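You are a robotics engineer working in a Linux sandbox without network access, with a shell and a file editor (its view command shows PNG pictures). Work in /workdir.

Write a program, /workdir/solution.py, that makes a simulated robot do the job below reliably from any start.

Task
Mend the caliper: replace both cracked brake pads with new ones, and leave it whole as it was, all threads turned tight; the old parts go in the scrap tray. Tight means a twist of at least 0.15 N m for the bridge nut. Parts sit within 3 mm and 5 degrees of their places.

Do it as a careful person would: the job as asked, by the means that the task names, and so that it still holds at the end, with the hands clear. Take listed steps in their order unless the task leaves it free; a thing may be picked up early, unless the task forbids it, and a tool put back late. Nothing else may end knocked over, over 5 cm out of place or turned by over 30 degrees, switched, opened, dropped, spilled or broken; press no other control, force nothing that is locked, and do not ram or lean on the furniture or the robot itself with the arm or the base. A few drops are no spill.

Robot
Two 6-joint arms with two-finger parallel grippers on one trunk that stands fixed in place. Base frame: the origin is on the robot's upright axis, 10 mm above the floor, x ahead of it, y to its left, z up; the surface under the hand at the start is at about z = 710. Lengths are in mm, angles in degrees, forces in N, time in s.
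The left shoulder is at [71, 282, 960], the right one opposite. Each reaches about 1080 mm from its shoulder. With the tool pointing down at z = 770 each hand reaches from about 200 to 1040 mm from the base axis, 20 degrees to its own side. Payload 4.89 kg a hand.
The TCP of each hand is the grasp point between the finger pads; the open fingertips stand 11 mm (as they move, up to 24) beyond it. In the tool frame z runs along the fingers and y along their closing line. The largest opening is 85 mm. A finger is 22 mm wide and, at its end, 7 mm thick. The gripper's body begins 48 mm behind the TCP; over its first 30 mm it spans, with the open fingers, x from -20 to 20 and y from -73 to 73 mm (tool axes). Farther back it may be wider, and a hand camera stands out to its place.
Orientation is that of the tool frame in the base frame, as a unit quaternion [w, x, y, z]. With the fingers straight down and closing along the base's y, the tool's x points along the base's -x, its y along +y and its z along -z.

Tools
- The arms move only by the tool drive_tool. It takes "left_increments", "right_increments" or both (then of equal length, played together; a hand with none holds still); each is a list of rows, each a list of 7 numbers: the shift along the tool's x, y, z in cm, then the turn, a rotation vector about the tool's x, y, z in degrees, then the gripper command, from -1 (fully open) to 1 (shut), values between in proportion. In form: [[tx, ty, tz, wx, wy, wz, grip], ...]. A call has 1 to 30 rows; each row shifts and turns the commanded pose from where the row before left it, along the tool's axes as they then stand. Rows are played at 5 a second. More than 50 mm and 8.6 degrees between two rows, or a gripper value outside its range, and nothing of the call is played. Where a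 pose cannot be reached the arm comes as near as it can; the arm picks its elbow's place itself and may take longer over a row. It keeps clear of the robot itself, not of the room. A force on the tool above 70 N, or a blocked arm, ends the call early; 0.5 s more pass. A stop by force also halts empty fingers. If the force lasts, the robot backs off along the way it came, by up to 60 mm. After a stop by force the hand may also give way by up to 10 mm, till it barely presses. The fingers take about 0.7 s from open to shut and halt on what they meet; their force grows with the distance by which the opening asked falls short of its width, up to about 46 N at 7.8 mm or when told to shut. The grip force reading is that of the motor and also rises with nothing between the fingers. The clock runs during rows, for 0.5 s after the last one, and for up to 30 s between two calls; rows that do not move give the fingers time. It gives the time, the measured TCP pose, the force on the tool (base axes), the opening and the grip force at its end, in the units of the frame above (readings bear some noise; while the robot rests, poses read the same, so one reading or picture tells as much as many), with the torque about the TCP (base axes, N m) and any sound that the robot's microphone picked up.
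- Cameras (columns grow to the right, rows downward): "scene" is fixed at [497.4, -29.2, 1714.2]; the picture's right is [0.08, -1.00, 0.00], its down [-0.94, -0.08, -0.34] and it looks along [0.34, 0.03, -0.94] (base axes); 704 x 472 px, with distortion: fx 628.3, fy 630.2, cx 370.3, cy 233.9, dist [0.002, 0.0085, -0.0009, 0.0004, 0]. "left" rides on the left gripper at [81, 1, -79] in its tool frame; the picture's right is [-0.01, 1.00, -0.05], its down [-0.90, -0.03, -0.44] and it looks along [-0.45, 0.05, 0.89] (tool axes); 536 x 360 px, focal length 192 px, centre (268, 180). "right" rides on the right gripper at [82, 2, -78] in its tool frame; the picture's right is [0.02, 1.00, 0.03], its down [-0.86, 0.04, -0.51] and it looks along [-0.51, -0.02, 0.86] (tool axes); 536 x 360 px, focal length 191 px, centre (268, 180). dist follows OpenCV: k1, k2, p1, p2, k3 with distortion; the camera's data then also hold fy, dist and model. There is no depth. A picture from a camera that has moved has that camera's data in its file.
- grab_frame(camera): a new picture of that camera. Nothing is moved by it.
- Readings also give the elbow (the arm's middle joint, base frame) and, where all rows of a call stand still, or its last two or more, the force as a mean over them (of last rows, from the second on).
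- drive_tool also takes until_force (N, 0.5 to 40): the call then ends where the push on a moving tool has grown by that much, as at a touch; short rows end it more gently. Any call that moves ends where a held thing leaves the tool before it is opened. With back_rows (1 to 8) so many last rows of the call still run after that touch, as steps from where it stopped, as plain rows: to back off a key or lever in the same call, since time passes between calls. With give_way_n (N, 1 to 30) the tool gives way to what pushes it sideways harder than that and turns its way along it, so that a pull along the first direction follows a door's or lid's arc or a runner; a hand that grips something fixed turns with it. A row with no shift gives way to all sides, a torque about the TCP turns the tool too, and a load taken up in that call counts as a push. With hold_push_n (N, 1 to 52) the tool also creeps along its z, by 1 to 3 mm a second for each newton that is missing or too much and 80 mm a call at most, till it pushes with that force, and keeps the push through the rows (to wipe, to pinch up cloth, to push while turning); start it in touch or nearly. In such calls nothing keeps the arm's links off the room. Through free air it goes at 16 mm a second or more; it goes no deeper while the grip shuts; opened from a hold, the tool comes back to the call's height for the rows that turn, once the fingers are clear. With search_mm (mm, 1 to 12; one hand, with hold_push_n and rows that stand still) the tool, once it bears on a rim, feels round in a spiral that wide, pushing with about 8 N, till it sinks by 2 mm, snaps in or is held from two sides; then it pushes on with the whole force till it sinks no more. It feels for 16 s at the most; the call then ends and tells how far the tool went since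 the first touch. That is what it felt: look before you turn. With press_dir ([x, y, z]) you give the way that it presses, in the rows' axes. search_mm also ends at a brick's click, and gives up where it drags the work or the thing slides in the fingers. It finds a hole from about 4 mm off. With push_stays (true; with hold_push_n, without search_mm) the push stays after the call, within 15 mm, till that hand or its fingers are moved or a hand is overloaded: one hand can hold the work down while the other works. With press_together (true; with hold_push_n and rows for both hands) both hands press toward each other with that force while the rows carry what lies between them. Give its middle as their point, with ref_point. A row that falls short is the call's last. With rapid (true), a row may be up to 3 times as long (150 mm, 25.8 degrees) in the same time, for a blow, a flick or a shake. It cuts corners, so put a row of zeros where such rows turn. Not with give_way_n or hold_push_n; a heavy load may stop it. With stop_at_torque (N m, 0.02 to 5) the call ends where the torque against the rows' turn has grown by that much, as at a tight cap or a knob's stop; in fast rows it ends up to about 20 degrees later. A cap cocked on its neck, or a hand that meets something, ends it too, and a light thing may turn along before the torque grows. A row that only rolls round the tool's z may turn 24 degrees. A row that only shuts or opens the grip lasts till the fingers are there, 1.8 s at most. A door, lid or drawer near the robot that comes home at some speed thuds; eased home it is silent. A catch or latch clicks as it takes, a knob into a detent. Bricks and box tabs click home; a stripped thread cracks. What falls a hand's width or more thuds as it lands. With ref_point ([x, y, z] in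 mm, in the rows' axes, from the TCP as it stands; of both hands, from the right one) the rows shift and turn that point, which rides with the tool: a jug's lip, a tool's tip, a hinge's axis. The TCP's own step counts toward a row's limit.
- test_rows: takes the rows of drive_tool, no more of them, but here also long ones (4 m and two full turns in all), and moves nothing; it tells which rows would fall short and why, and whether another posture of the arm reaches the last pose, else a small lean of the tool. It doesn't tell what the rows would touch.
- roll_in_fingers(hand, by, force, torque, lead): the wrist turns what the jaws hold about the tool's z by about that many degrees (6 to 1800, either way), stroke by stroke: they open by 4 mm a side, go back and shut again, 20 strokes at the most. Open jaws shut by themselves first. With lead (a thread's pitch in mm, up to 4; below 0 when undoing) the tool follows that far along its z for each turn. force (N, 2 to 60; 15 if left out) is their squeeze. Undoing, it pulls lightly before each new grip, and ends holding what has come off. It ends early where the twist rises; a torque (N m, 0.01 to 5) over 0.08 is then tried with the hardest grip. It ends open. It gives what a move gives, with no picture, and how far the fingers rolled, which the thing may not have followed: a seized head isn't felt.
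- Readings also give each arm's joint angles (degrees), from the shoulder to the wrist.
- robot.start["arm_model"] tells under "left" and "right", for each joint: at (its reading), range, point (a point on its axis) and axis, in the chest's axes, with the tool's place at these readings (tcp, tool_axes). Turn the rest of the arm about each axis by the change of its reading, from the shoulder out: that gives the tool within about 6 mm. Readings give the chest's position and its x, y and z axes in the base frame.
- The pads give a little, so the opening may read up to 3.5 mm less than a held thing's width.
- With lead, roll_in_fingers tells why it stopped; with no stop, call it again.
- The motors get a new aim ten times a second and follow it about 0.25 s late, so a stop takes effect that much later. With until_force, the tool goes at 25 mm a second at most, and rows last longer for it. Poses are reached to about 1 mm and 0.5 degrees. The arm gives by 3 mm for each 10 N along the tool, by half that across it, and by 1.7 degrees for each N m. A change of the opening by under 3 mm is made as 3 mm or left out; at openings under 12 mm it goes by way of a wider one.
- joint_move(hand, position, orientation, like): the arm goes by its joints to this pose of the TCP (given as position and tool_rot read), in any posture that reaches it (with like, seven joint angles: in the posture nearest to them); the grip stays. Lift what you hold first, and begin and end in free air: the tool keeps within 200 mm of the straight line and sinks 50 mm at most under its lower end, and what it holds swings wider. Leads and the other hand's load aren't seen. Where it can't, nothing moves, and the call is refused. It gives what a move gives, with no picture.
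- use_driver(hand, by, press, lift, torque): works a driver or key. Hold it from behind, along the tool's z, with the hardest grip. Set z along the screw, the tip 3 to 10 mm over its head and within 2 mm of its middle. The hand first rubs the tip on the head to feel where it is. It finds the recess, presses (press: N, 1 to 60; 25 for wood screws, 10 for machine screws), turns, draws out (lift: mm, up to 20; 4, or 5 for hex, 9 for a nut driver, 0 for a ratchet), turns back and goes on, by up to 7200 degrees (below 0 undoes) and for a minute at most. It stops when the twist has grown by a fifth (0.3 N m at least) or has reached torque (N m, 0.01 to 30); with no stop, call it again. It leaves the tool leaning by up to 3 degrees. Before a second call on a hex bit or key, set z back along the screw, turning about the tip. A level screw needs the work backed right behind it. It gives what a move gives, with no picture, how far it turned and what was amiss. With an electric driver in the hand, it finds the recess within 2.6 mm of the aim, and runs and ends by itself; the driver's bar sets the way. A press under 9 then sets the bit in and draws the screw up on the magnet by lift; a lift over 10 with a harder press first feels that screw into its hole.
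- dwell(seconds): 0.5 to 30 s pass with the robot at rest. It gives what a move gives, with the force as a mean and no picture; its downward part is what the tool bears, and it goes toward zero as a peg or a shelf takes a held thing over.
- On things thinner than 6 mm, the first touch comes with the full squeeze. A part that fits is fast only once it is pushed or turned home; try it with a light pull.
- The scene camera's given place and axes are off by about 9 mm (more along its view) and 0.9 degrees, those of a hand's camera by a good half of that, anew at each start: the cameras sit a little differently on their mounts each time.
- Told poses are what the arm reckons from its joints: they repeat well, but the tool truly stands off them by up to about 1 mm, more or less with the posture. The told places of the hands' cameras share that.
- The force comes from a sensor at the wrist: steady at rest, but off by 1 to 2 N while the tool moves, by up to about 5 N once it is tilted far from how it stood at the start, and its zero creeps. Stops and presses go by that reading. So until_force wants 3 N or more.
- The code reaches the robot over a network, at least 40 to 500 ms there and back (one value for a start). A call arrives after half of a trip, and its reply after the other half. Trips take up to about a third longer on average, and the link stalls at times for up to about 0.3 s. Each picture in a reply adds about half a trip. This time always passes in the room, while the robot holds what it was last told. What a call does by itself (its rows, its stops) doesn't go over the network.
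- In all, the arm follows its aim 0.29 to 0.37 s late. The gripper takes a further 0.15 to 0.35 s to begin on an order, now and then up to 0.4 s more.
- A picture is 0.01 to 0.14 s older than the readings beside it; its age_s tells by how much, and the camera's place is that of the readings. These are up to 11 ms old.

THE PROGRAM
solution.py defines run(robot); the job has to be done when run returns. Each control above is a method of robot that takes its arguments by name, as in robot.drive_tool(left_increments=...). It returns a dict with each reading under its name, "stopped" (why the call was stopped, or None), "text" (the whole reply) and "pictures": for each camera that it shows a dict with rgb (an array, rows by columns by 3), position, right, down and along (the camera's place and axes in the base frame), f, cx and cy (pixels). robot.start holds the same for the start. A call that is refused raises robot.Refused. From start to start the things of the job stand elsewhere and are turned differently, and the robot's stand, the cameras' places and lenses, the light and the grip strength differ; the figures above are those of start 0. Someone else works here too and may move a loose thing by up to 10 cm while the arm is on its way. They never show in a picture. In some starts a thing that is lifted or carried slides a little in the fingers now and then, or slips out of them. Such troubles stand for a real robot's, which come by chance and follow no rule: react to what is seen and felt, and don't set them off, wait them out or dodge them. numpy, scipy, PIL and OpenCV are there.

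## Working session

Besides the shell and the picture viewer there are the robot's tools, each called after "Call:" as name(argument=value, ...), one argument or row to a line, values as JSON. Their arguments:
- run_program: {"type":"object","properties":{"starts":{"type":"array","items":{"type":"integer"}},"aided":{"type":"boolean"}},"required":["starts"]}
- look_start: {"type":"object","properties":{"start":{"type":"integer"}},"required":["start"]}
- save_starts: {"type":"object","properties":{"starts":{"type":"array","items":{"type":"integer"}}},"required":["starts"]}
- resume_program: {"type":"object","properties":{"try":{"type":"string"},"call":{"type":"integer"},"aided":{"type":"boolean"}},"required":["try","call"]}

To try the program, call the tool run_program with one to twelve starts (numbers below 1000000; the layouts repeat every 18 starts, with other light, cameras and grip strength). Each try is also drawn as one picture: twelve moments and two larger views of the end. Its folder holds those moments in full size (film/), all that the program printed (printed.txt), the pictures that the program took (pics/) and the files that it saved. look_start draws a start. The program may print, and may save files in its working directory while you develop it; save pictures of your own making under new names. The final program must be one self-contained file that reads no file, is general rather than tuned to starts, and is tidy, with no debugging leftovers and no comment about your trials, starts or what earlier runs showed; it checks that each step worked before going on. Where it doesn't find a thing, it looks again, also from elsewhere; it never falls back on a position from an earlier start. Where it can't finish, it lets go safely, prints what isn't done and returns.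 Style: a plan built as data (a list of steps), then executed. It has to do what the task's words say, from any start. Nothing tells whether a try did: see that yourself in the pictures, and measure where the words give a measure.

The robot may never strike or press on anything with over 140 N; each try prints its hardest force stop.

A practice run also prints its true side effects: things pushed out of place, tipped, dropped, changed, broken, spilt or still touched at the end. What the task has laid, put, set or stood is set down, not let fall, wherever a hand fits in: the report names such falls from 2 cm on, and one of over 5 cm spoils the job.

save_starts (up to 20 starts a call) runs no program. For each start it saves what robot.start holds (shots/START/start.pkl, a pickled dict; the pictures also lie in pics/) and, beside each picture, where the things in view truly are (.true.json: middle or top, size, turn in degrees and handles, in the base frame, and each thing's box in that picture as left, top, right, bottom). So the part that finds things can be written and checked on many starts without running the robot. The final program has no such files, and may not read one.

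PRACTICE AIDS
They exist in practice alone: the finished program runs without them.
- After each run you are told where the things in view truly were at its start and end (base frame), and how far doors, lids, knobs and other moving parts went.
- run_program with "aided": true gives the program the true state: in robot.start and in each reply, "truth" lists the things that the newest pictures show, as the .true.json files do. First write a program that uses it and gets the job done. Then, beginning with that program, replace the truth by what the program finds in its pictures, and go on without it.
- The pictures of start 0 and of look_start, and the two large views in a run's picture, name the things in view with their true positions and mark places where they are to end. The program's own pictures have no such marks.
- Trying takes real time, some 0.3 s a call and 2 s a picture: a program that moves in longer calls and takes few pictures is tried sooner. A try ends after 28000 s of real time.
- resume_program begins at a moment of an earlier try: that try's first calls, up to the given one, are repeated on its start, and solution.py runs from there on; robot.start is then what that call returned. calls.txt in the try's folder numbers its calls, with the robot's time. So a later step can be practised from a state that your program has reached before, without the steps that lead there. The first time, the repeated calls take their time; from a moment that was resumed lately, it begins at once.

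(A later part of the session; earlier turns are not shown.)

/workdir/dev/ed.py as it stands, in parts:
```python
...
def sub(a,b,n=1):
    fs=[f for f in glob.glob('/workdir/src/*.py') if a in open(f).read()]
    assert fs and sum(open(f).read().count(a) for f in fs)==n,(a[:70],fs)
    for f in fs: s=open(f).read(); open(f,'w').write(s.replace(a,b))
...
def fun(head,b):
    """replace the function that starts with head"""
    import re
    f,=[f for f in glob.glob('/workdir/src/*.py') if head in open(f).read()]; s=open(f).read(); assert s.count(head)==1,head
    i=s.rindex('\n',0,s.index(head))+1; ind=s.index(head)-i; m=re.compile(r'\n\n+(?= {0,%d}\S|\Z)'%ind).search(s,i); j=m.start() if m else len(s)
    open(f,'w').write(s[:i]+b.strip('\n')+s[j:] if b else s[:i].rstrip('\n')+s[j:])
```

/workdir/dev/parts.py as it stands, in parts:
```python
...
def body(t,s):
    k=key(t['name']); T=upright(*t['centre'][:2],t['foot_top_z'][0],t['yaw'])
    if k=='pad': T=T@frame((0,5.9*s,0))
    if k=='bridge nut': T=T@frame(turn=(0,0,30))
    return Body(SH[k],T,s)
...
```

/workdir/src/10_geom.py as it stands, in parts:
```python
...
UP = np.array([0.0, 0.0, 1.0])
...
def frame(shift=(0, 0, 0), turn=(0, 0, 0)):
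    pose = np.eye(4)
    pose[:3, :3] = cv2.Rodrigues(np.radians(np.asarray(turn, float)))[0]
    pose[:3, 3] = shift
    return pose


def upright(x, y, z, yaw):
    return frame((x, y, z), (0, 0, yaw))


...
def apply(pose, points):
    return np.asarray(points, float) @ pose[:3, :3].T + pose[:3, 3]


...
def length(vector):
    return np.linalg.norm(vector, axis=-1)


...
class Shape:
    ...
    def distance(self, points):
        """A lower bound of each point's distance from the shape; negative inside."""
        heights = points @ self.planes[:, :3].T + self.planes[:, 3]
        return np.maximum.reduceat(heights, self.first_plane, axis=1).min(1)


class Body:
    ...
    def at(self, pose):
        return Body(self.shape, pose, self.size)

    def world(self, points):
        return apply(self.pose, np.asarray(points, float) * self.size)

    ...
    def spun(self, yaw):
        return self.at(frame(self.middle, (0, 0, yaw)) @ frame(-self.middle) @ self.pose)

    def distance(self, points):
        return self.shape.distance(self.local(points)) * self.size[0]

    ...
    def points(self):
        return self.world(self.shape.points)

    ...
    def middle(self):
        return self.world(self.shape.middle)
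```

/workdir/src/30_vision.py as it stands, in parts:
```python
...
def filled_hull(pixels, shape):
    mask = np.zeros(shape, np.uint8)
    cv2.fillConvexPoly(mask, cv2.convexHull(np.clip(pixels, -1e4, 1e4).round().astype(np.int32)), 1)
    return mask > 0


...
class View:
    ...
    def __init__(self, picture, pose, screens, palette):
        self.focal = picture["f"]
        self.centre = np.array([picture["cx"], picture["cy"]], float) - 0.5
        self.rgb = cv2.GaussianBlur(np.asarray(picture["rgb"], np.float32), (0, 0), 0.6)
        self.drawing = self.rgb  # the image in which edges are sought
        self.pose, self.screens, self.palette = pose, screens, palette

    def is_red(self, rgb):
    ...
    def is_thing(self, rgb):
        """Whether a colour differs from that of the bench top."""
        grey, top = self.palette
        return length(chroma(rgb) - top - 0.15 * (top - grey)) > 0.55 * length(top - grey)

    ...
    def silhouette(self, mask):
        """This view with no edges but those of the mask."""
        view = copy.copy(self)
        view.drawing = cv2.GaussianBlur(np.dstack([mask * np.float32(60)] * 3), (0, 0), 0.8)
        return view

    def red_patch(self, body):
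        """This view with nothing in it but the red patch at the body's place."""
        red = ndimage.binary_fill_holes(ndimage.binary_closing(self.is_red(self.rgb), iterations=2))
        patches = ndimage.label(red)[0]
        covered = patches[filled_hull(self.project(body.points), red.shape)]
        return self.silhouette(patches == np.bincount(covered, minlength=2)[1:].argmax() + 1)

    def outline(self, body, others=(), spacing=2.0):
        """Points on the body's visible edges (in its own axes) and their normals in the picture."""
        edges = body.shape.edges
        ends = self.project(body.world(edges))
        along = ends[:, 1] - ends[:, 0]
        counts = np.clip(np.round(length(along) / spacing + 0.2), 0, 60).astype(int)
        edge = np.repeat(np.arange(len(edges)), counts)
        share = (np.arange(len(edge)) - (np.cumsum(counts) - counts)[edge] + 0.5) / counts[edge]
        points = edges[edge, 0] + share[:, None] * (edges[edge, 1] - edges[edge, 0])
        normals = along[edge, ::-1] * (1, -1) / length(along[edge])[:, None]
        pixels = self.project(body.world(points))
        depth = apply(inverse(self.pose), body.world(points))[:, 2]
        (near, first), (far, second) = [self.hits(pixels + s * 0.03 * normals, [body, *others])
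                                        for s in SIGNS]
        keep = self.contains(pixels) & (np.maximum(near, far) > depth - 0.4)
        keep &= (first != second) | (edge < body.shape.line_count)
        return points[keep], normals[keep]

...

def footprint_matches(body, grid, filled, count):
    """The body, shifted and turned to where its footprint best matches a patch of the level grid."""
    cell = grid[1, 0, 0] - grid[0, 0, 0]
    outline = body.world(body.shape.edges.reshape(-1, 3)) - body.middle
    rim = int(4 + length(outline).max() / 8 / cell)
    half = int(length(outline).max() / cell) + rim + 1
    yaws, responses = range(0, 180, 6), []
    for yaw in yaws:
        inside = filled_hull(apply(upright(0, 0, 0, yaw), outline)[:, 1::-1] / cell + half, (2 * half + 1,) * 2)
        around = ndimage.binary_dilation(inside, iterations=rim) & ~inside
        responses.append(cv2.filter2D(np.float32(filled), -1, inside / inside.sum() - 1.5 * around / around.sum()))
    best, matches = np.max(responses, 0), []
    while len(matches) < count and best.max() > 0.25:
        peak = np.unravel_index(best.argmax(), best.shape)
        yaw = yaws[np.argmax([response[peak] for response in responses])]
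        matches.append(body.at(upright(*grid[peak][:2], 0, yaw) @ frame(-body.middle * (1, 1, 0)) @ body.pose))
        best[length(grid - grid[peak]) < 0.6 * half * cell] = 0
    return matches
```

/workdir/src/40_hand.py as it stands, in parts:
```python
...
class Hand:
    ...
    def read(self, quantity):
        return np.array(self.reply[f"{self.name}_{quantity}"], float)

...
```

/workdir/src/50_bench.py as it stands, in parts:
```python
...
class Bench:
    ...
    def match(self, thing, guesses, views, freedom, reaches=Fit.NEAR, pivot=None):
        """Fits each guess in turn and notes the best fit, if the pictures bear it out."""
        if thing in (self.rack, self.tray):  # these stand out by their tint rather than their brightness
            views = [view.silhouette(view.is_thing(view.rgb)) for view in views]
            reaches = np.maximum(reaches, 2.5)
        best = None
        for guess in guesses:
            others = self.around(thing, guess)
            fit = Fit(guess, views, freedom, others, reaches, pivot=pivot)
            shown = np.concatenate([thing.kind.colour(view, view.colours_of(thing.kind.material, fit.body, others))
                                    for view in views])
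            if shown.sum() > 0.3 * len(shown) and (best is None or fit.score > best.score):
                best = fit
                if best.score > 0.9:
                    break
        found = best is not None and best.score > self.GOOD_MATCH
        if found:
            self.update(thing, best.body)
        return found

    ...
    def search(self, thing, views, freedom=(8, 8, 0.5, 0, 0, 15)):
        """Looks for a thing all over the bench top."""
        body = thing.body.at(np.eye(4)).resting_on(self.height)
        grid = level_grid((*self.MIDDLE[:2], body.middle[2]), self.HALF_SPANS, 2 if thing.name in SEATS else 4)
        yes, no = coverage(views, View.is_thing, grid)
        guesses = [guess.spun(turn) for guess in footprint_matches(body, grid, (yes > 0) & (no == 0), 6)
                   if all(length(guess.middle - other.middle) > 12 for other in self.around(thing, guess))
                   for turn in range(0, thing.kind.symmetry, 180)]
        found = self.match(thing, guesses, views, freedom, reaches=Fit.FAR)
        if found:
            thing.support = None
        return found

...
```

```bash
cd /workdir && cat src/60_job.py
```

```text
# --------------------------------------------------------------------------------------
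# The skills that the plan is made of
# --------------------------------------------------------------------------------------


class Job:
    HEADROOM = 128  # above the bench top, for whatever travels
    PITCH, THREAD_LENGTH = 1.25, 6.6
    TIGHT, TIGHT_AIM = 0.2, 0.3
    TRAY_LEAN = 42

    def __init__(self, robot):
        self.hands = [Hand(robot, "left", 1), Hand(robot, "right", -1)]
        self.hand = self.hands[0]
        self.bench = Bench()
        self.held = self.grasp = None

    # Moving about

    def use(self, hand):
        """Makes this the working hand and takes the other out of its way."""
        for other in self.hands:
            if other is not hand and length(between(other.pose, other.rest)) > 10:
                self.hand = other
                self.travel(other.rest)
        self.hand = hand

    def aloft(self, tool, part=None, grasp=None):
        """The tool's pose, raised until it and the part in it clear all that is on the bench."""
        lowest = Body(gripper_shape(20, True), tool).points[:, 2].min()
        if part:
            lowest = min(lowest, part.body.at(tool @ inverse(grasp)).points[:, 2].min())
        return raised(tool, max(0, (self.bench.height or Bench.MIDDLE[2] + 25) + self.HEADROOM - lowest))

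    def travel(self, tool):
        self.hand.move(*[self.aloft(end, self.held, self.grasp) for end in (self.hand.pose, tool)], tool)

    def look_at(self, point, tool, distance=0):
        """Takes the camera over a point, with the tool turned as given but leaning out if need be."""
        hand = self.hand
        outward = np.cross(point - hand.base, UP)
        for lean in range(0, 50, 3):
            pose = frame(turn=lean * outward / length(outward)) @ tool
            sight = hand.camera[:3, 3] + max(distance, 130) * np.array([-0.15, 0, 1])
            pose[:3, 3] += point - apply(pose, sight)
            pose = self.aloft(raised(pose, max(0, point[2] + 45 - pose[2, 3])))
            if hand.stretch(pose) < hand.MAX_STRETCH - 4:
                break
        excess = hand.roll(pose) - np.clip(hand.roll(pose), -hand.MAX_ROLL, hand.MAX_ROLL)
        self.travel(pose @ upright(0, 0, 0, excess))
        return hand.look()

    # Finding things

    def overview(self, hand, x=690, height=1030):
        self.use(hand)
        hand.opening = hand.FULL_OPENING
        pictures = []
        for y in (420, 120):
            self.travel(frame((x, hand.side * y, height)) @ DOWN)
            pictures.append(hand.picture())
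        return pictures

    def spot_caliper(self, views):
        """The caliper's rough place, from the red patch of its housing."""
        body = Body(HOUSING, frame(Bench.MIDDLE))
        grid = level_grid(body.middle, Bench.HALF_SPANS, Bench.CELL)
        yes, no = coverage(views, View.is_red, grid)
        for guess in footprint_matches(body, grid, yes / np.maximum(yes + no, 1), 3):
            guess.pose = upright(*guess.pose[:3, 3], wrapped(yaw_of(guess.pose) + 90, 180) - 90)
            fit = Fit(guess, [view.red_patch(guess) for view in views], (15, 15, 8, 0, 0, 10, 0.03),
                      reaches=(12, 8, 5, 3), mount=(4, 4, 4, 1, 1, 1))
            if fit.score > 0.3:
                return Body(CALIPER, fit.body.pose, fit.body.size)
        return None

    def assemble(self, caliper):
        """Notes the caliper's place, with its old parts in their seats."""
        self.bench.caliper.body = caliper
        for part in self.bench.things.values():
            if part.name in SEATS and part.kind is not KINDS["new pad"]:
                part.body = Body(part.kind.shape, self.bench.seat(part), caliper.size)
                part.support = self.bench.caliper

    def calibrate(self):
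        """Finds how the working hand's camera sits, and the caliper's place, from views all round it."""
        hand, bench = self.hand, self.bench
        pictures = []
        for yaw, lean, distance in ((-90, 0, 160), (0, -12, 210), (0, 22, 160), (90, 0, 160), (150, 0, 160)):
            turn = upright(0, 0, 0, yaw_of(bench.caliper.body.pose) + 90 - hand.side * yaw)
            self.look_at(bench.caliper.body.world(70 * UP), turn @ DOWN @ frame(turn=(0, lean, 0)), distance)
            pictures.append(hand.last_picture)
        for shape, reaches in ((HOUSING, (25, 15, 8, 4)), (CALIPER, Fit.NEAR), (CALIPER, Fit.NEAR)):
            views = [hand.view_of(picture) for picture in pictures]
            body = Body(shape, bench.caliper.body.pose, bench.caliper.body.size)
            fit = Fit(body, [view.red_patch(body) if shape is HOUSING else view for view in views],
                      (9, 9, 9, 0, 0, 3, 0.03), bench.around(bench.caliper, body), reaches, (4, 4, 4, 1, 1, 1))
            hand.mount_error, hand.camera = hand.mount_error @ fit.mount, hand.camera @ fit.mount
            self.assemble(Body(CALIPER, fit.body.pose, fit.body.size))
        if fit.score < 0.75:
            raise Trouble("the caliper is not seen clearly")

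        fingers = Fit(Body(OPEN_FINGERS, np.eye(4)), [View(picture, hand.camera, [], None) for picture in pictures],
                      (1, 1, 1))
        if fingers.score > 0.8:
            x, y, z = fingers.body.pose[:3, 3]
            hand.mount_error = hand.mount_error @ inverse(hand.camera) @ raised(hand.camera, -z)
            hand.camera = frame((-x, -y, -z)) @ hand.camera
            self.assemble(fit.body.at(raised(fit.body.pose, z)))

        views, caliper = [hand.view_of(picture) for picture in pictures], bench.caliper.body
        hand.palette = [np.median(chroma(np.vstack([view.colours_of(material, caliper) for view in views])), 0)
                        for material in ("plate", "background")]
        bench.height = caliper.pose[2, 3]
        return [hand.view_of(picture) for picture in pictures]

    def survey(self):
        bench, high, close = self.bench, [], []
        for hand in self.hands[::-1]:
            pictures = []
            for x, height in ((690, 1030), (600, 1100), (760, 1060)):
                pictures += self.overview(hand, x, height)
                caliper = bench.caliper.body if high else self.spot_caliper([*map(hand.view_of, pictures)])
                if caliper:
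                    break
            else:
                raise Trouble("the caliper is not found")
            self.assemble(caliper)
            close += self.calibrate()
            high += map(hand.view_of, pictures)
        self.find_supplies(high)
        bench.chart(high + close)

    def find_supplies(self, views):
        """Finds the tray, and the rack with the new pads."""
        bench, size = self.bench, self.bench.caliper.body.size
        pads = [bench.things[name] for name in ("far new pad", "near new pad")]
        bench.rack.body, bench.tray.body = Body(RACK, np.eye(4), size), Body(TRAY, np.eye(4))
        for pad, x in zip(pads, (-56, 56)):
            pad.body, pad.support = Body(PAD, frame((x, 5.8, RACK_FLOOR) * size), size), bench.rack
        for thing, sizes in ((bench.rack, ()), (bench.tray, (0.03, 0.04, 0.04))):
            if not bench.search(thing, views, (8, 8, 0.5, 0, 0, 10, *sizes)):
                raise Trouble(f"the {thing.name} is not found")
        for pad in pads:
            guesses = [pad.body.spun(turn) for turn in (0, 180)]
            if not (bench.match(pad, guesses, views, (2, 2, 1, 2, 1, 2)) or bench.search(pad, views)):
                raise Trouble("a new pad is not found")

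    def find(self, thing, view):
        """Finds a thing in this view or, failing that, in further ones."""
        bench = self.bench
        if thing.support and not bench.track(thing.support, [view]):
            self.find(thing.support, view)
        if bench.track(thing, [view]) or bench.search(thing, [view]):
            return
        self.hand.opening = Hand.FULL_OPENING
        for yaw in (0, 70, -70):
            view = self.look_at(thing.body.middle, upright(0, 0, 0, yaw) @ DOWN, 260)
            if bench.track(thing, [view]) or bench.search(thing, [view]):
                return
        for hand in self.hands:
            if bench.search(thing, [*map(hand.view_of, self.overview(hand))]):
                return
        raise Trouble(f"the {thing.name} is not found")

    # Choosing how to grip

    def effort(self, hand, part, pose, grasp):
        """How awkward it is to hold a part at this pose in this way; inf if it cannot be done."""
        tool = pose @ grasp
        above = self.aloft(tool, part, grasp)
        if not (hand.reaches(tool) and hand.reaches(above)):
            return np.inf
        gap = self.bench.clearance(Body(gripper_shape(round(part.width + part.kind.play), True), tool), part)
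        if gap < -3:
            return np.inf
        return (max(0, hand.stretch(above) - 770) / 3 + abs(hand.roll(tool)) / 40 + (180 - tilt_of(tool)) / 2
                + max(0, 12 - gap))

    def best_goal(self, hand, part, grasp, goals):
        """The cheapest of the goals (cost, pose), which come sorted, for a part held in this way."""
        best = np.inf, None
        for cost, pose in goals:
            if cost >= best[0]:
                break
            best = min(best, (cost + self.effort(hand, part, pose, grasp), pose), key=lambda goal: goal[0])
        return best

    def best_grip(self, part, pose, goals):
        """The hand and grasp that take a part from this pose to one of the goals, if there are any."""
        ways = []
        for hand, grasp in itertools.product(self.hands, part.grasps()):
            cost = self.effort(hand, part, pose, grasp) + 3 * (hand is not self.hand)
            if cost < np.inf:
                ways.append((cost + self.best_goal(hand, part, grasp, goals)[0], hand, grasp))
        cost, *grip = min(ways, key=lambda way: way[0], default=[np.inf])
        return grip if cost < np.inf else None

    # Taking and putting

    def take(self, part, goals):
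        """Shuts a hand on the part so that it can go to one of the goals."""
        for _ in range(4):
            grip = self.best_grip(part, part.body.pose, goals)
            if not grip:
                raise Trouble(f"the {part.name} is out of reach")
            hand, grasp = grip
            self.use(hand)
            hand.opening = part.width + part.kind.play
            expected = part.body.pose
            first = self.look_at(part.body.middle, expected @ grasp)
            self.find(part, first)
            change = between(expected, part.body.pose)
            if length(change[:3]) > 10 or length(change[3:]) > 35 or hand is not self.hand:
                continue
            hand.opening = part.width + part.kind.play
            self.travel(raised(part.body.pose @ grasp, 32))
            second = hand.look()
            if self.bench.track(part, [second]) and self.bench.track(part, [first, second]):
                break
        else:
            raise Trouble(f"the {part.name} does not keep still")
        hand.move(raised(part.body.pose @ grasp, 22))
        if hand.feel(-22 * UP, 5) < 20.5:
            raise Trouble(f"the fingers meet something beside the {part.name}")
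        if abs(hand.grip(part.width - part.kind.squeeze) - part.width) > 2.5:
            raise Trouble(f"the fingers have not caught the {part.name}")
        self.held, self.grasp = part, grasp

    def holding(self):
        """Whether the part is still in the hand; its place is noted as the hand's."""
        if self.held:
            self.held.body = self.held.body.at(self.hand.pose @ inverse(self.grasp))
            if self.hand.read("width") < self.held.width - 3.5:
                self.held = None
        return self.held is not None

    def lift(self, part):
        height = part.kind.entry + 5 if part.support is self.bench.caliper else 24
        got = self.hand.feel(height * UP, 30, 4)
        if not self.holding():
            raise Trouble(f"the {part.name} slipped from the fingers")
        if got < height - 3:
            self.hand.feel(-(got + 1) * UP, 5)
            self.let_go()
            raise Trouble(f"the {part.name} is stuck")
        part.support = None

    def check_grasp(self, view):
        """Measures how the part sits in the fingers."""
        part, tool = self.held, self.hand.pose
        if not self.holding():
            raise Trouble(f"the {part.name} slipped from the fingers")
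        pivot = tool @ frame((tip_reach(part.width) - part.kind.depth) * UP)
        slides = [frame((x, 0, z), (0, turn, 0)) for turn in (0, -8, 8, -16, 16) for x in (0, -5, 5) for z in (0, 4)]
        guesses = [part.body.at(pivot @ slide @ inverse(pivot) @ part.body.pose) for slide in slides]
        if (self.bench.match(part, guesses[:1], [view], (0.5, 0.5, 1, 0.5, 1.5, 1), pivot=pivot)
                or self.bench.match(part, guesses, [view], (4, 0.7, 4, 1, 6, 1.5), pivot=pivot)):
            self.grasp = inverse(part.body.pose) @ tool

    def let_go(self):
        part = self.held
        self.holding()
        self.hand.grip(part.width + part.kind.play)
        self.held = None

    def set_down(self, part, goal, support, entry, shifts=((0, 0),)):
        """Lowers the held part onto a pose on its support until it rests there."""
        hand, bench = self.hand, self.bench
        anchor = support.body.pose if support else np.eye(4)
        self.travel(raised(goal, entry + 12) @ self.grasp)
        for x, y in shifts:
            view = hand.look()
            self.check_grasp(view)
            if support and not bench.track(support, [view]):
                bench.search(support, [view])
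                raise Trouble(f"the {support.name} is not where it was")
            pose = support.body.pose @ inverse(anchor) @ goal if support else goal
            hand.move(raised(pose, entry + 4) @ self.grasp @ frame((x, y, 0)))
            short = entry + 4 - hand.feel(-(entry + 10) * UP, 4)
            if not self.holding():
                raise Trouble(f"the {part.name} slipped from the fingers")
            if short < 2.5:
                part.support = support
                return
            hand.feel((entry + 8 - short) * UP, 30, 4)
        raise Trouble(f"the {part.name} does not go down into its place")

    def release(self, part):
        """Lets go of the part, backs off and sees where it lies."""
        self.let_go()
        self.hand.move(raised(self.hand.pose, 35))
        part.body = part.body.at(upright(*part.body.pose[:3, 3], yaw_of(part.body.pose)))
        self.find(part, self.hand.look())

    def fetch(self, part, goals):
        """Picks the part up, by way of the bench if it has to change hands; returns the goal to go for."""
        if self.holding() and self.best_goal(self.hand, part, self.grasp, goals)[1] is None:
            self.park(part, self.bench.parking_places(part))
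        if not self.holding():
            if not self.best_grip(part, part.body.pose, goals):
                halfway = ([place] for place in self.bench.parking_places(part)
                           if self.best_grip(part, place[1], goals) and self.best_grip(part, part.body.pose, [place]))
                for places in itertools.islice(halfway, 1):
                    self.park(part, places)
            self.take(part, goals)
            if part.kind.shape is NUT and part.support is self.bench.caliper:
                self.unscrew(part)
            self.lift(part)
        goal = self.best_goal(self.hand, part, self.grasp, goals)[1]
        if goal is None:
            raise Trouble(f"no place for the {part.name} is within reach")
        return goal

    def park(self, part, places):
        self.set_down(part, self.fetch(part, places), None, 10)
        self.release(part)

    # Threads

    def regrip(self, nut, direction):
        """Opens, winds the wrist to the start of a stroke in that direction and shuts on the flats again."""
        hand = self.hand
        self.let_go()
        back = -direction * 60 * ((hand.MAX_ROLL + direction * hand.roll(hand.pose)) // 60)
        floor = self.bench.seat(nut)[2, 3]
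        rise = max(nut.body.pose[2, 3] + 2, floor + 5.2) + tip_reach(nut.width) - hand.pose[2, 3]
        count = int(abs(back) // 24) + 1
        hand.drive([(0, 0, -rise, 0, 0, 0)] + [(0, 0, 0, 0, 0, -back / count)] * count + [np.zeros(6)] * 2)
        unloaded = hand.read("ft_force")[2], hand.read("moment")[2]
        if abs(hand.grip(0) - nut.width) > 2.5:
            raise Trouble(f"the fingers have lost the {nut.name}")
        nut.body = nut.body.at(nut.body.pose @ upright(0, 0, 0, back))
        self.held, self.grasp = nut, inverse(nut.body.pose) @ hand.pose
        return unloaded

    def turn(self, nut, angle, pace=23.5, **options):
        """Turns the held nut (anticlockwise from above is positive), following its thread."""
        count = int(abs(angle) // pace) + 1
        step = np.array([0, 0, self.PITCH * nut.body.size[2] / 360, 0, 0, 1]) * -angle / count
        start = self.hand.pose
        finished = self.hand.drive([step] * count, **options)
        if not finished:
            share = (self.hand.roll(self.hand.pose) - self.hand.roll(start)) / angle
            self.hand.pose = nudged(start, step * count * share)
        self.holding()
        return finished

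    def unscrew(self, nut):
        hand = self.hand
        for _ in range(11):
            force, _ = self.regrip(nut, 1)
            self.turn(nut, hand.MAX_ROLL - 1 - hand.roll(hand.pose))
            hand.drive([(0, 0, -2, 0, 0, 0)] + [np.zeros(6)] * 3)
            if force - hand.read("ft_force")[2] < 2 and self.holding():
                return
            hand.drive([(0, 0, 2, 0, 0, 0)])
        self.let_go()
        raise Trouble(f"the {nut.name} does not come off its thread")

    def snug(self, nut):
        """Turns the nut on in short steps; returns the highest twist that it withstood."""
        hand, peak = self.hand, 0
        _, moment = self.regrip(nut, -1)
        width = hand.read("width")
        for _ in range(8):
            self.turn(nut, -10)
            peak = max(peak, hand.read("moment")[2] - moment)
            if peak > self.TIGHT_AIM or hand.read("width") > width + 0.9:
                break
        return peak

    # The plan's steps

    def set_aside(self, part):
        self.park(part, self.bench.parking_places(part))

    def scrap(self, pad):
        """Stands a pad aslant in a free half of the tray and lowers it flat on the opening finger."""
        bench = self.bench
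        self.use(min(self.hands, key=lambda hand: length(bench.tray.body.middle - hand.base)) if not self.holding() else self.hand)
        tray = bench.tray.body
        taken = [tray.local(part.body.middle)[0] for part in bench.things.values() if part.support is bench.tray]
        goals = []
        for half, turn in itertools.product(SIGNS, symmetries(180)):
            if all(half * x < 0 for x in taken):
                pose = tray.pose @ frame((half * 45 * tray.size[0], 0, 0), (0, 0, 90)) @ turn
                body = pad.body.at(pose @ frame((0, 45, 0), (self.TRAY_LEAN, 0, 0)))
                goals.append((0, body.resting_on(tray.pose[2, 3] + TRAY_FLOOR).pose))
        self.set_down(pad, self.fetch(pad, goals), bench.tray, 32)
        hand, self.held = self.hand, None
        for opening in range(15, 86, 10):
            hand.grip(opening)
        hand.move(hand.pose @ frame(-25 * UP))
        flat = pad.body.pose @ frame((0, -14.2, 2) * pad.body.size, (90 - self.TRAY_LEAN, 0, 0)) @ frame((0, 14.2, -2) * pad.body.size)
        pad.body = pad.body.at(flat)
        view = self.look_at(tray.middle, DOWN, 200)
        bench.track(bench.tray, [view])
        if not bench.match(pad, [pad.body], [view], (8, 1, 8, 3, 8, 1), reaches=Fit.FAR):
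            raise Trouble(f"the {pad.name} is not seen in the tray")

    def misfit(self, part, lift=0):
        """How far a part is from its seat, in mm and in degrees."""
        errors = [between(self.bench.seat(part, lift) @ turn, part.body.pose) for turn in symmetries(part.kind.symmetry)]
        error = min(errors, key=length)
        return length(error[:3]), length(error[3:])

    def fit(self, part):
        nut = part.kind.shape is NUT
        lift = self.THREAD_LENGTH if nut else 0
        goals = [(0, self.bench.seat(part, lift) @ turn) for turn in symmetries(part.kind.symmetry)]
        shifts = [(0, 0), (0, 0), (1, 0), (-1, 0), (0, 1), (0, -1), (2, 0), (-2, 0)]
        self.set_down(part, self.fetch(part, goals), self.bench.caliper, part.kind.entry - lift, shifts)
        self.release(part)
        distance, angle = self.misfit(part, lift)
        if distance > 2.5 or (angle > 4 and not nut):
            raise Trouble(f"the {part.name} does not sit in its place")

    def tighten(self, nut):
        self.take(nut, [(0, nut.body.pose)])
        hand, floor = self.hand, self.bench.seat(nut)[2, 3]
        for _ in range(14):
            self.regrip(nut, -1)
            hand.drive([(0, 0, 1, 0, 0, 0)])
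            self.grasp = self.grasp @ frame(UP)
            pace = 23.5 if nut.body.pose[2, 3] > floor + 2.8 else 10
            free = self.turn(nut, 1 - hand.MAX_ROLL - hand.roll(hand.pose), pace, stop_at_torque=0.15)
            if not free and self.snug(nut) > self.TIGHT:
                break
        else:
            self.let_go()
            raise Trouble(f"the {nut.name} does not get tight")
        self.release(nut)
        if self.misfit(nut)[0] > 2:
            raise Trouble(f"the {nut.name} is not down on the bridge")

    def withdraw(self):
        self.use(self.hands[0])
        self.travel(self.hand.rest)

    def back_off(self):
        """Gets the working hand up and clear after a mishap."""
        if not self.holding():
            self.hand.grip(min(max(self.hand.opening, self.hand.read("width") + 8), Hand.FULL_OPENING))
        self.hand.move(self.aloft(self.hand.pose, self.held, self.grasp))
```

```bash
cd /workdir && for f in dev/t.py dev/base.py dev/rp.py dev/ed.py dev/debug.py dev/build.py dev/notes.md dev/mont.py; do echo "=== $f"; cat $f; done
```

```text
=== dev/t.py
exec(open('dev/base.py').read())
cal=pickle.load(open('dev/cal2.pkl','rb'))
ims=[]; sc=[]; fi=Fit.__init__
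def f(s,*a,**k): fi(s,*a,**k); sc.append(round(float(s.score),2))
Fit.__init__=f
for dd in sorted(glob.glob('runs/014_*')):
  high=[]; T=[]
  for h in ('left','right'):
    c=cal[dd[-2:]+h]; vs=[loadview(f'{dd}/{n}.pkl',mounts(dd+'/start.pkl'),corr=c[0]) for n in [f's_{h}0',f's_{h}1']+[f'c_{h}{i}' for i in range(6)]]
    b=Body(CALIPER,c[1],c[2]); pal=[np.median(chroma(np.vstack([v.colours_of(m,b) for v in vs[2:]])),0) for m in('plate','background')]
    for v in vs: v.palette=pal; T+=[t for t in v.raw['truth'] if 'centre' in t]
    high+=vs[:2]
  j=Job.__new__(Job); j.bench=Bench(); sc.clear(); g=j.spot_caliper([loadview(f'{dd}/s_right{i}.pkl',mounts(dd+'/start.pkl')) for i in (0,1)]); j.assemble(b); j.bench.height=b.pose[2,3]
  try: j.find_supplies(high)
  except Trouble as e: print(e)
  o=[between(b.pose,g.pose)[[0,1,2,5]].round()]
  for n,tn in (('rack','pad rack'),('tray','scrap tray'),('far new pad','new brake pad'),('near new pad','new brake pad')):
    th=j.bench.things[n]; t=min([t for t in T if t['name']==tn],key=lambda t:length(th.body.middle-t['centre'])); o.append(np.r_[length(th.body.middle-t['centre']),wrapped(yaw_of(th.body.pose)-t['yaw'],th.kind.symmetry)].round(1))
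    if n=='tray': o.append((th.body.size*(194,148,35)-t['size']).round())
  print(dd[-2:],*o,sc); ims+=[draw(v.silhouette(v.is_thing(v.rgb)),[j.bench.rack.body],j.bench.around(j.bench.rack,j.bench.rack.body),size=230) for v in high[:2]]
sheet(ims,8)
=== dev/base.py
import pickle,glob,sys,json,time
for _f in sorted(glob.glob('/workdir/src/*.py')): exec(compile(open(_f).read(),_f,'exec'))
np.set_printoptions(suppress=True,precision=2,linewidth=200)
def toolpose(r,h):
    q=r[h+'_tool_rot']; T=frame(r[h+'_position']); T[:3,:3]=Rotation.from_quat([*q[1:],q[0]]).as_matrix(); return T
def draw(view,bodies,others=(),k=3,crop=True,size=None):
    im=cv2.resize(np.clip((view.rgb if view.drawing is view.rgb else view.rgb*.7+view.drawing)[:,:,::-1],0,255).astype(np.uint8),None,fx=k,fy=k,interpolation=cv2.INTER_CUBIC); A=[]
    for b in bodies:
        P,N=view.outline(b,[o for o in [*bodies,*others] if o is not b])
        if not len(P): continue
        px=view.project(b.world(P)); off,st=view.edges_near(px,N,1.5); A.append(px)
        for p,o,s in zip(px,off,st): cv2.circle(im,tuple(np.round(((p+.5)*k-.5)*16).astype(int)),14,(0,255,0) if abs(o)<.9 and s>7 else (255,0,255),-1,cv2.LINE_AA,4)
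    if crop and A:
        A=np.vstack(A); a=np.maximum(A.min(0)-10,0).astype(int)*k; b=(A.max(0)+10).astype(int)*k; im=im[a[1]:b[1],a[0]:b[0]]
    if size: f=size/max(im.shape[:2]); im=cv2.resize(im,None,fx=f,fy=f,interpolation=cv2.INTER_AREA)
    return im
def sheet(ims,cols,out='dev/a.png'):
    H=max(i.shape[0] for i in ims);W=max(i.shape[1] for i in ims)
    ims=[cv2.copyMakeBorder(i,0,H-i.shape[0],0,W-i.shape[1],0) for i in ims]
    while len(ims)%cols: ims.append(np.zeros_like(ims[0]))
    cv2.imwrite(out,np.vstack([np.hstack(ims[i:i+cols]) for i in range(0,len(ims),cols)]))
def mounts(start):
    st=pickle.load(open(start,'rb')); return {h:inverse(toolpose(st,h))@camera_pose(st['pictures'][h]) for h in ('left','right')}
def loadview(f,M,w=85,corr=np.eye(4)):
    r=pickle.load(open(f,'rb')); (h,p),=r['pictures'].items(); C=camera_pose(p); T=C@inverse(M.get(h,frame((0,0,500))))
    v=View(p,C@corr,[Body(gripper_shape(w),T)],None); v.tool=T; v.raw=r; return v
def truth(r,name): return [t for t in r['truth'] if t['name']==name and 'centre' in t]
def fitdims(make,D,keys,obs,iters=3,reach=2):
    """obs: list of (view,body,others,group); pose of each group (x,y,z,yaw) is free only if obs gives free=True"""
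    for it in range(iters):
        S=make(D); Ss=[]
        for k in keys:
            S2=make({**D,k:D[k]+1e-3})
            E1,E2=S.edges.reshape(-1,3),np.unique(S2.edges.reshape(-1,3),axis=0)
            from scipy.spatial import cKDTree
            d,i=cKDTree(E2).query(E1); Ss.append(np.where(d[:,None]<.01,(E2[i]-E1)/1e-3,0).reshape(-1,2,3))
        A=np.eye(len(keys))*.3; bb=np.zeros(len(keys)); res=[]
        for v,b,o in obs:
            b.shape=S; P,N=v.outline(b,o)
            if not len(P): continue
            px=v.project(b.world(P)); off,st=v.edges_near(px,N,reach); w=np.clip(st/7-.5,0,2)/2/(1+(off/(.5*reach))**2)**2
            a,d=S.edges[:,0],S.edges[:,1]-S.edges[:,0]
            t=np.clip(((P[:,None]-a)*d).sum(-1)/(d*d).sum(-1),0,1); e=length(P[:,None]-a-t[...,None]*d).argmin(1); t=t[np.arange(len(P)),e][:,None]
            J=np.array([((v.project(b.world(P+1e-3*(g[e,0]*(1-t)+g[e,1]*t)))-px)*N).sum(-1)/1e-3 for g in Ss])
            A+=J*w@J.T; bb+=J*w@off; res+=list(abs(off[st>7]))
        dx=np.linalg.solve(A,bb)
        for k,x in zip(keys,dx): D[k]+=x
    print({k:round(float(D[k]),2) for k in keys},'med',round(float(np.median(res)),3))
    S=make(D)
    for v,b,o in obs: b.shape=S
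=== dev/rp.py
exec(open('/workdir/dev/base.py').read())
def V(d,i):
    r=pickle.load(open(f'{d}/v{i}.pkl','rb')); v=View(r['picture'],r['pose'],[Body(gripper_shape(round(r['w'])),r['tool'])],r['palette']); v.id=i; v.tool=r['tool']; return v
def B(b): return b and Body(globals()[b[0]],b[1],b[2])
def rundir(x): return glob.glob(f'/workdir/runs/{x.replace("/","_start")}')[0]
def REC(d,k):
    r=pickle.load(open(f'{d}/m{k}.pkl','rb')); b=Bench()
    for n,x in r['things'].items():
        if n in b.things: b.things[n].body=B(x)
    b.height=b.caliper.body.pose[2,3]; return r,b,b.things[r['name']],[V(d,i) for i in r['views']]
if __name__=='__main__' and sys.argv[0].endswith('rp.py'):
    # rp.py cols size 016/28:m5 016/28:v34 016/28:f5(full frame)
    ims=[]
    for a in sys.argv[3:]:
        x,ks=a.split(':'); d=rundir(x)
        for k in ks.split(','):
            if k[0]=='v': im=[draw(V(d,k[1:]),[],size=int(sys.argv[2]))]
            else: r,b,th,vs=REC(d,k[1:]); body=B(r['result'] if r['ok'] else r['guesses'][0]); im=[draw(v,[body],b.around(th,body),k=4,crop=k[0]=='m',size=int(sys.argv[2])) for v in vs]
            for i in im: cv2.putText(i,x+':'+k,(3,14),0,.5,(0,255,255))
            ims+=im
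    sheet(ims,int(sys.argv[1]),'/workdir/dev/a.png')
=== dev/ed.py
import glob
def sub(a,b,n=1):
    fs=[f for f in glob.glob('/workdir/src/*.py') if a in open(f).read()]
    assert fs and sum(open(f).read().count(a) for f in fs)==n,(a[:70],fs)
    for f in fs: s=open(f).read(); open(f,'w').write(s.replace(a,b))
def span(a,z,b):
    """replace from a up to (not including) z"""
    f,=[f for f in glob.glob('/workdir/src/*.py') if a in open(f).read()]; s=open(f).read(); assert s.count(a)==1,a; i=s.index(a); j=s.index(z,i+1); open(f,'w').write(s[:i]+b+s[j:])
def fun(head,b):
    """replace the function that starts with head"""
    import re
    f,=[f for f in glob.glob('/workdir/src/*.py') if head in open(f).read()]; s=open(f).read(); assert s.count(head)==1,head
    i=s.rindex('\n',0,s.index(head))+1; ind=s.index(head)-i; m=re.compile(r'\n\n+(?= {0,%d}\S|\Z)'%ind).search(s,i); j=m.start() if m else len(s)
    open(f,'w').write(s[:i]+b.strip('\n')+s[j:] if b else s[:i].rstrip('\n')+s[j:])
=== dev/debug.py


# ---- development wrapper (not part of the final program) ----
import pickle, time, sys, traceback
np.set_printoptions(suppress=True, precision=2, linewidth=220)
class _R:
    def __init__(s, r): s.r=r; s.start=r.start; s.Refused=r.Refused; s.n=_N0; s.truth=None; s.clock=r.start.get('clock',0)
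    def drive_tool(s, **k):
        s.n+=1; r=s.r.drive_tool(**k); h='left' if 'left_increments' in k else 'right'; rows=np.array(k[h+'_increments']); s.clock=r['clock']
        _L(f"  #{s.n} t{r['clock']:.0f} {h[0]} n{len(rows)} d{(rows[:,:3].sum(0)*10).round(1)} wz{rows[:,5].sum():.0f} g{(1-rows[-1,6])*42.5:.0f}", {a:b for a,b in k.items() if 'incr' not in a} or '', 'p',r[h+'_position'],'F',r[h+'_ft_force'],'Mz',r[h+'_moment'][2],'w',r[h+'_width'],r[h+'_finger_force'], (r['stopped'] or '')[:130], *[f'{a}={r[a]}' for a in r if 'sound' in a or 'hear' in a])
        return r
    def grab_frame(s, **k):
        s.n+=1; r=s.r.grab_frame(**k); s.truth=r.get('truth'); s.pic=s.n; return r
    def __getattr__(s, a):
        def f(**k): s.n+=1; r=getattr(s.r,a)(**k); _L('  #',s.n,a,r.get('stopped')); return r
        return f
_log=open('log.txt','w')
def _L(*a): print(*a,file=_log,flush=True)
_TN={'nut':'bridge nut','bridge':'caliper bridge','spring':'pad spring','old pad':'cracked brake pad','new pad':'new brake pad','caliper':'brake caliper','tray':'scrap tray','rack':'pad rack'}
def _err(th):
    if not _r.truth or th.body is None: return ''
    n=[v for k,v in _TN.items() if th.name.endswith(k)][0]; T=[t for t in _r.truth if t['name']==n and 'centre' in t]
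    if not T: return 'unseen'
    t=min(T,key=lambda t:length(th.body.middle-t['centre'])); e=th.body.middle-t['centre']
    return f"err {e.round(1)} yaw {wrapped(yaw_of(th.body.pose)-t['yaw']-30*('nut' in n),th.kind.symmetry):.1f} tilt {tilt_of(th.body.pose):.1f}/{t['tilt']}"+(' BAD' if length(e)>4 else '')
_scores=[]; _fi=Fit.__init__
def _fit(s,*a,**k): _fi(s,*a,**k); _scores.append(round(float(s.score),2))
Fit.__init__=_fit
_m=Bench.match; _k=[0]
def _B(b): return None if b is None else ([n for n in ('CALIPER','NUT','BRIDGE','SPRING','PAD','RACK','TRAY') if globals()[n] is b.shape][0],b.pose,b.size)
def _match(s,th,guesses,views,freedom,**k):
    guesses=list(guesses); _scores.clear(); _k[0]+=1; t=time.process_time()
    rec=dict(name=th.name,guesses=[_B(g) for g in guesses],views=[v.id for v in views],freedom=freedom,k=k,things={n:_B(x.body) for n,x in s.things.items()},truth=_r.truth)
    ok=_m(s,th,guesses,views,freedom,**k); rec.update(ok=ok,result=_B(th.body),caller=sys._getframe(1).f_code.co_name); pickle.dump(rec,open(f'm{_k[0]}.pkl','wb'))
    _L(f"  m{_k[0]} {'HELD ' if 'pivot' in k else ''}{th.name} v{rec['views']} {'ok' if ok else 'NO'} {_scores[:8]}",between(guesses[0].pose,th.body.pose).round(1) if ok else '',_err(th),f'{time.process_time()-t:.1f}s'); return ok
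Bench.match=_match
_vo=Hand.view_of; _ids={}; _pi=Hand.picture
def _pic(s): p=_pi(s); p['id']=_r.n; return p
def _view(s,p):
    v=_vo(s,p); v.id=p['id']; pickle.dump(dict(picture={k:p[k] for k in('rgb','f','cx','cy')},pose=v.pose,tool=v.screens[0].pose,w=float(s.read('width')),palette=v.palette),open(f'v{v.id}.pkl','wb')); return v
Hand.view_of=_view; Hand.picture=_pic
_cal=Job.calibrate
def _c(s):
    _scores.clear()
    try: return _cal(s)
    finally: _L('  cal',s.hand.name,_scores,twist(s.hand.mount_error),s.bench.caliper.body.size[0],_err(s.bench.caliper))
Job.calibrate=_c
def _state(job):
    b=job.bench
    return dict(hands=[{k:v for k,v in h.__dict__.items() if k not in('robot','last_picture')} for h in job.hands],hand=job.hands.index(job.hand),job={k:v for k,v in job.__dict__.items() if k not in('hands','hand','bench','held')},
      bench={k:v for k,v in b.__dict__.items() if k not in('things','caliper','rack','tray')},things={n:(_B(t.body),t.support and t.support.name) for n,t in b.things.items()})
def _restore(job,S):
    for h,d in zip(job.hands,S['hands']): h.__dict__.update(d)
    job.hand=job.hands[S['hand']]; job.__dict__.update(S['job']); job.bench.__dict__.update(S['bench'])
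    for n,(b,sup) in S['things'].items(): t=job.bench.things[n]; t.body=b and Body(globals()[b[0]],b[1],b[2]); t.support=sup and job.bench.things[sup]
_ex=execute; _print=print
def print(*a,**k):
    if 'file' in k: return _print(*a,**k)
    _print('>>',*a,f'[#{_r.n} t{_r.clock:.0f}]',file=_log,flush=True)
    if a[0] not in [p[0] for p in PLAN]: _print(f'{_cur[0]}#{_r.n} t{_r.clock:.0f}',a[0].strip()[:150])
_cur=[0]
def execute(job,step):
    i=_cur[0]=PLAN.index(step)
    if _RESUME:
        if i<_RESUME[1]: return True
        if i==_RESUME[1] and not _ids: _ids[0]=1; _restore(job,pickle.loads(__import__('zlib').decompress(__import__('base64').b64decode(_RESUME[0]))))
    if i>=_STOP: return True
    pickle.dump(dict(_state(job),call=_r.n),open(f'state{i}.pkl','wb'))
    return _ex(job,step)
_run=run
def run(robot):
    global _r
    _r=_R(robot)
    try: _run(_r)
    except Exception: _L(traceback.format_exc()); _print(traceback.format_exc()[-500:])
=== dev/build.py
import sys,glob,pickle,zlib,base64
# build.py final | dbg [stop=N] [resume=runs/xxx:step]
s=''.join(open(f).read() for f in sorted(glob.glob('/workdir/src/*.py')))
if sys.argv[1]!='final':
    o=dict(a.split('=') for a in sys.argv[2:]); R=None; n0=0
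    if 'resume' in o:
        d,i=o['resume'].split(':'); raw=open(f'/workdir/runs/{d}/state{i}.pkl','rb').read(); n0=pickle.loads(raw)['call']; print('resume',d,'call',n0); R=(base64.b64encode(zlib.compress(raw)).decode(),int(i))
    s+=f"\n_STOP={o.get('stop',99)}\n_N0={n0}\n_RESUME={R!r}\n"+open('/workdir/dev/debug.py').read()
    if 'extra' in o: s+=open(o['extra']).read()
open('/workdir/solution.py','w').write(s); compile(s,'s','exec')
=== dev/notes.md
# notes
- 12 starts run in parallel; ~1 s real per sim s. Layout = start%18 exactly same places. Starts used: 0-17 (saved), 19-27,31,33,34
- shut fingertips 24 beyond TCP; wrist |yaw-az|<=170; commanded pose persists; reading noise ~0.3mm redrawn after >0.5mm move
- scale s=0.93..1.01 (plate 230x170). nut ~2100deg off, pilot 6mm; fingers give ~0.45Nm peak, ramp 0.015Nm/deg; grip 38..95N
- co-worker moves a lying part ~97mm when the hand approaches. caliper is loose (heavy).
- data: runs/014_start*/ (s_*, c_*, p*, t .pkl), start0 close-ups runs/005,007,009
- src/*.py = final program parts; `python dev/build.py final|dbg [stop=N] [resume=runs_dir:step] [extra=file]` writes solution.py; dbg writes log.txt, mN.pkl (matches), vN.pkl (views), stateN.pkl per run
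=== dev/mont.py
import sys,pickle,cv2,numpy as np
# usage: mont.py out cols scale files...
out,cols,sc=sys.argv[1],int(sys.argv[2]),float(sys.argv[3])
ims=[]
for f in sys.argv[4:]:
    crop=None
    if ':' in f: f,c=f.split(':'); crop=list(map(int,c.split(',')))
    if f.endswith('.pkl'):
        r=pickle.load(open(f,'rb')); p=list(r['pictures'].values())[0] if 'pictures' in r else r; im=p['rgb'][:,:,::-1].copy()
    else: im=cv2.imread(f)
    if crop: im=im[crop[1]:crop[3],crop[0]:crop[2]]
    im=cv2.resize(im,None,fx=sc,fy=sc,interpolation=cv2.INTER_CUBIC)
    cv2.putText(im,'/'.join(f.split('/')[-3:])[-34:],(4,14),0,0.45,(0,255,255),1)
    ims.append(im)
H=max(i.shape[0] for i in ims);W=max(i.shape[1] for i in ims)
ims=[cv2.copyMakeBorder(i,0,H-i.shape[0],0,W-i.shape[1],0) for i in ims]
while len(ims)%cols: ims.append(np.zeros_like(ims[0]))
cv2.imwrite(out,np.vstack([np.hstack(ims[i:i+cols]) for i in range(0,len(ims),cols)]))
```

View /workdir/dev/a.png

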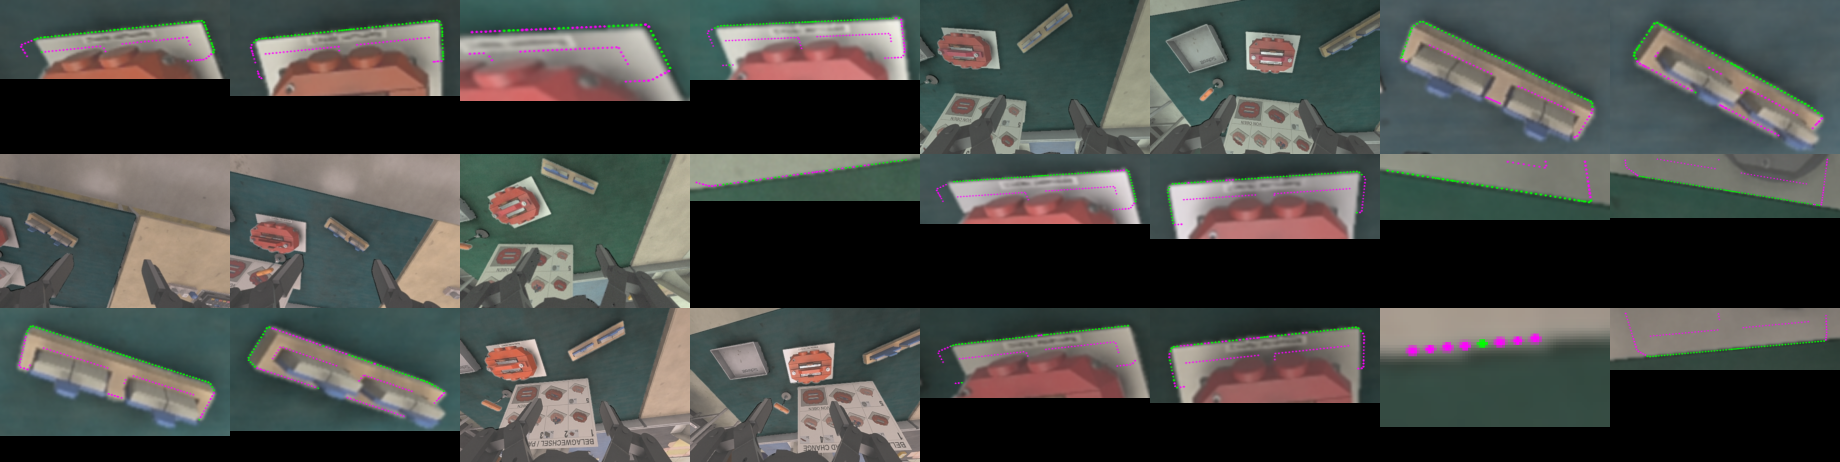

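```bash
cd /workdir && cat > /tmp/e.py <<'EOF'
exec(open('/workdir/dev/ed.py').read())
sub('''        self.drawing = self.rgb  # the image in which edges are sought
''','''        self.drawing = self.rgb  # the image in which edges are sought
        self.outer_edges_only = False
''')
sub('''    def red_patch(self, body):''','''    def against_bench(self):
        """This view with no edges but those between things and the bench top."""
        view = self.silhouette(self.is_thing(self.rgb))
        view.outer_edges_only = True
        return view

    def red_patch(self, body):''')
sub('''        return points[keep], normals[keep]''','''        if self.outer_edges_only:
            keep &= (first == "background") | (second == "background")
        return points[keep], normals[keep]''')
sub("view.silhouette(view.is_thing(view.rgb))","view.against_bench()")
fun('def footprint_matches(','''
def footprint_matches(body, grid, filled, bare, count):
    """The body, shifted and turned to where its footprint is filled and its surroundings are bare."""
    cell = grid[1, 0, 0] - grid[0, 0, 0]
    outline = body.world(body.shape.edges.reshape(-1, 3)) - body.middle
    rim = int(4 + length(outline).max() / 8 / cell)
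    half = int(length(outline).max() / cell) + rim + 1
    yaws, responses = range(0, 180, 6), []
    for yaw in yaws:
        inside = filled_hull(apply(upright(0, 0, 0, yaw), outline)[:, 1::-1] / cell + half, (2 * half + 1,) * 2)
        around = ndimage.binary_dilation(inside, iterations=rim) & ~inside
        responses.append(cv2.filter2D(np.float32(filled), -1, inside / inside.sum())
                         - 1.5 * cv2.filter2D(1 - np.float32(bare), -1, around / around.sum()))
    best, matches = np.max(responses, 0), []
    while len(matches) < count and best.max() > 0.25:
        peak = np.unravel_index(best.argmax(), best.shape)
        yaw = yaws[np.argmax([response[peak] for response in responses])]
        matches.append(body.at(upright(*grid[peak][:2], 0, yaw) @ frame(-body.middle * (1, 1, 0)) @ body.pose))
        best[length(grid - grid[peak]) < 0.6 * half * cell] = 0
    return matches
''')
sub('''        guesses = [guess.spun(turn) for guess in footprint_matches(body, grid, (yes > 0) & (no == 0), 6)
                   if all(length(guess.middle - other.middle) > 12 for other in self.around(thing, guess))
''','''        known = [other.body for other in self.things.values() if other.body and thing not in (other, other.support)]
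        guesses = [guess.spun(turn) for guess in footprint_matches(body, grid, (yes > 0) & (no == 0), no > 0, 6)
                   if all(other.distance(guess.middle[None] - np.outer((0, 6, 12), UP)).min() > 0 for other in known)
''')
sub('''        for guess in footprint_matches(body, grid, yes / np.maximum(yes + no, 1), 3):''','''        red = yes / np.maximum(yes + no, 1)
        for guess in footprint_matches(body, grid, red, 1 - red, 3):''')
EOF
python /tmp/e.py && sed -i 's/v.silhouette(v.is_thing(v.rgb))/v.against_bench()/' dev/t.py && time python dev/t.py
```

```text
a new pad is not found
19 [-2. 13. -2.  1.] [640.4  14.2] [2.6 0. ] [-2. -3.  0.] [641.3  14.2] [535.9  14.2] [0.88, 0.65, 0.39, 0.35, 0.74, 0.19, 0.94, 0.09, 0.08, 0.32, 0.39, 0.35, 0.58, 0.42, 0.59, 0.2, 0.23, 0.29, 0.28]
20 [2. 2. 6. 1.] [ 3.2 -0.3] [ 0.8 -0.4] [ 2.  1. -1.] [ 1.6 -0.2] [ 1.5 -0.3] [0.93, 0.84, 0.33, 0.54, 0.59, 0.56, 0.99, 0.74, 0.46, 0.78, 0.47]
21 [-1. 11. -2.  0.] [3.1 0.4] [ 2.7 -0.1] [-0.  2. -1.] [ 0.3 -0.1] [1.4 0.1] [0.81, 0.76, 0.44, 0.29, 0.37, 0.91, 0.6, 0.93, 0.7, 0.92]
22 [-0. 13.  1.  1.] [3.4 0.3] [1.2 0.4] [-1.  2. -0.] [1.6 1.5] [2.6 0.5] [0.85, 0.75, 0.68, 0.62, 0.41, 0.68, 0.43, 0.98, 0.55, 0.73, 0.54, 0.74]
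23 [ 7.  2.  6. -0.] [ 2.5 -0. ] [0.9 0.2] [ 2.  5. -0.] [ 2.4 -0.7] [1.3 0.1] [0.88, 0.68, 0.34, 0.38, 0.56, 0.28, 0.94, 0.64, 0.84, 0.59, 0.77]
24 [ 2.  0. -1.  3.] [5.6 0.1] [ 0.9 -0.5] [ 2.  2. -2.] [3.9 0.4] [3.6 0.6] [0.81, 0.78, 0.4, 0.48, 0.41, 0.91, 0.51, 0.69, 0.55, 0.81]
25 [ 7. -2. -4.  1.] [ 4.  -0.4] [ 1.4 -0. ] [-0. -1. -0.] [ 1.8 -0.2] [ 1.2 -0.3] [0.84, 0.71, 0.41, 0.43, 0.5, 0.19, 0.93, 0.71, 0.46, 0.83, 0.33]
the rack is not found
26 [-0.  1. 13.  1.] [984.5  81. ] [993.7  75. ] [-9.  4.  1.] [1006.5   81. ] [938.7  81. ] [0.87, 0.57, 0.29, 0.4, 0.36]
27 [-9. -3.  5.  1.] [2.3 0.6] [1.8 0. ] [ 1.  2. -1.] [1.4 0.1] [ 1.6 -0.3] [0.88, 0.76, 0.38, 0.41, 0.51, 0.17, 0.97, 0.46, 0.89, 0.4, 0.91]
31 [-3.  9. 11.  1.] [3.7 0.2] [ 0.5 -0.1] [ 1.  2. -2.] [ 3.8 -0. ] [3.1 0.1] [0.84, 0.78, 0.43, 0.46, 0.19, 0.92, 0.88, 0.59, 0.9]
33 [ 9.  7. -6.  0.] [6.5 0.1] [2.5 0.3] [ 3.  2. -3.] [ 4.7 -0.1] [4.3 0.1] [0.89, 0.71, 0.49, 0.42, 0.63, 0.22, 0.96, 0.62, 0.88, 0.67, 0.91]
34 [ 6. 17. -0.  2.] [ 4.8 -0.6] [ 0.7 -0.9] [-0.  1. -0.] [1.7 0. ] [ 1.4 -0.2] [0.87, 0.78, 0.34, 0.73, 0.27, 0.86, 0.5, 0.37, 0.39, 0.77, 0.37, 0.85]
real	0m24.264s
user	0m28.183s
sys	0m0.120s
```

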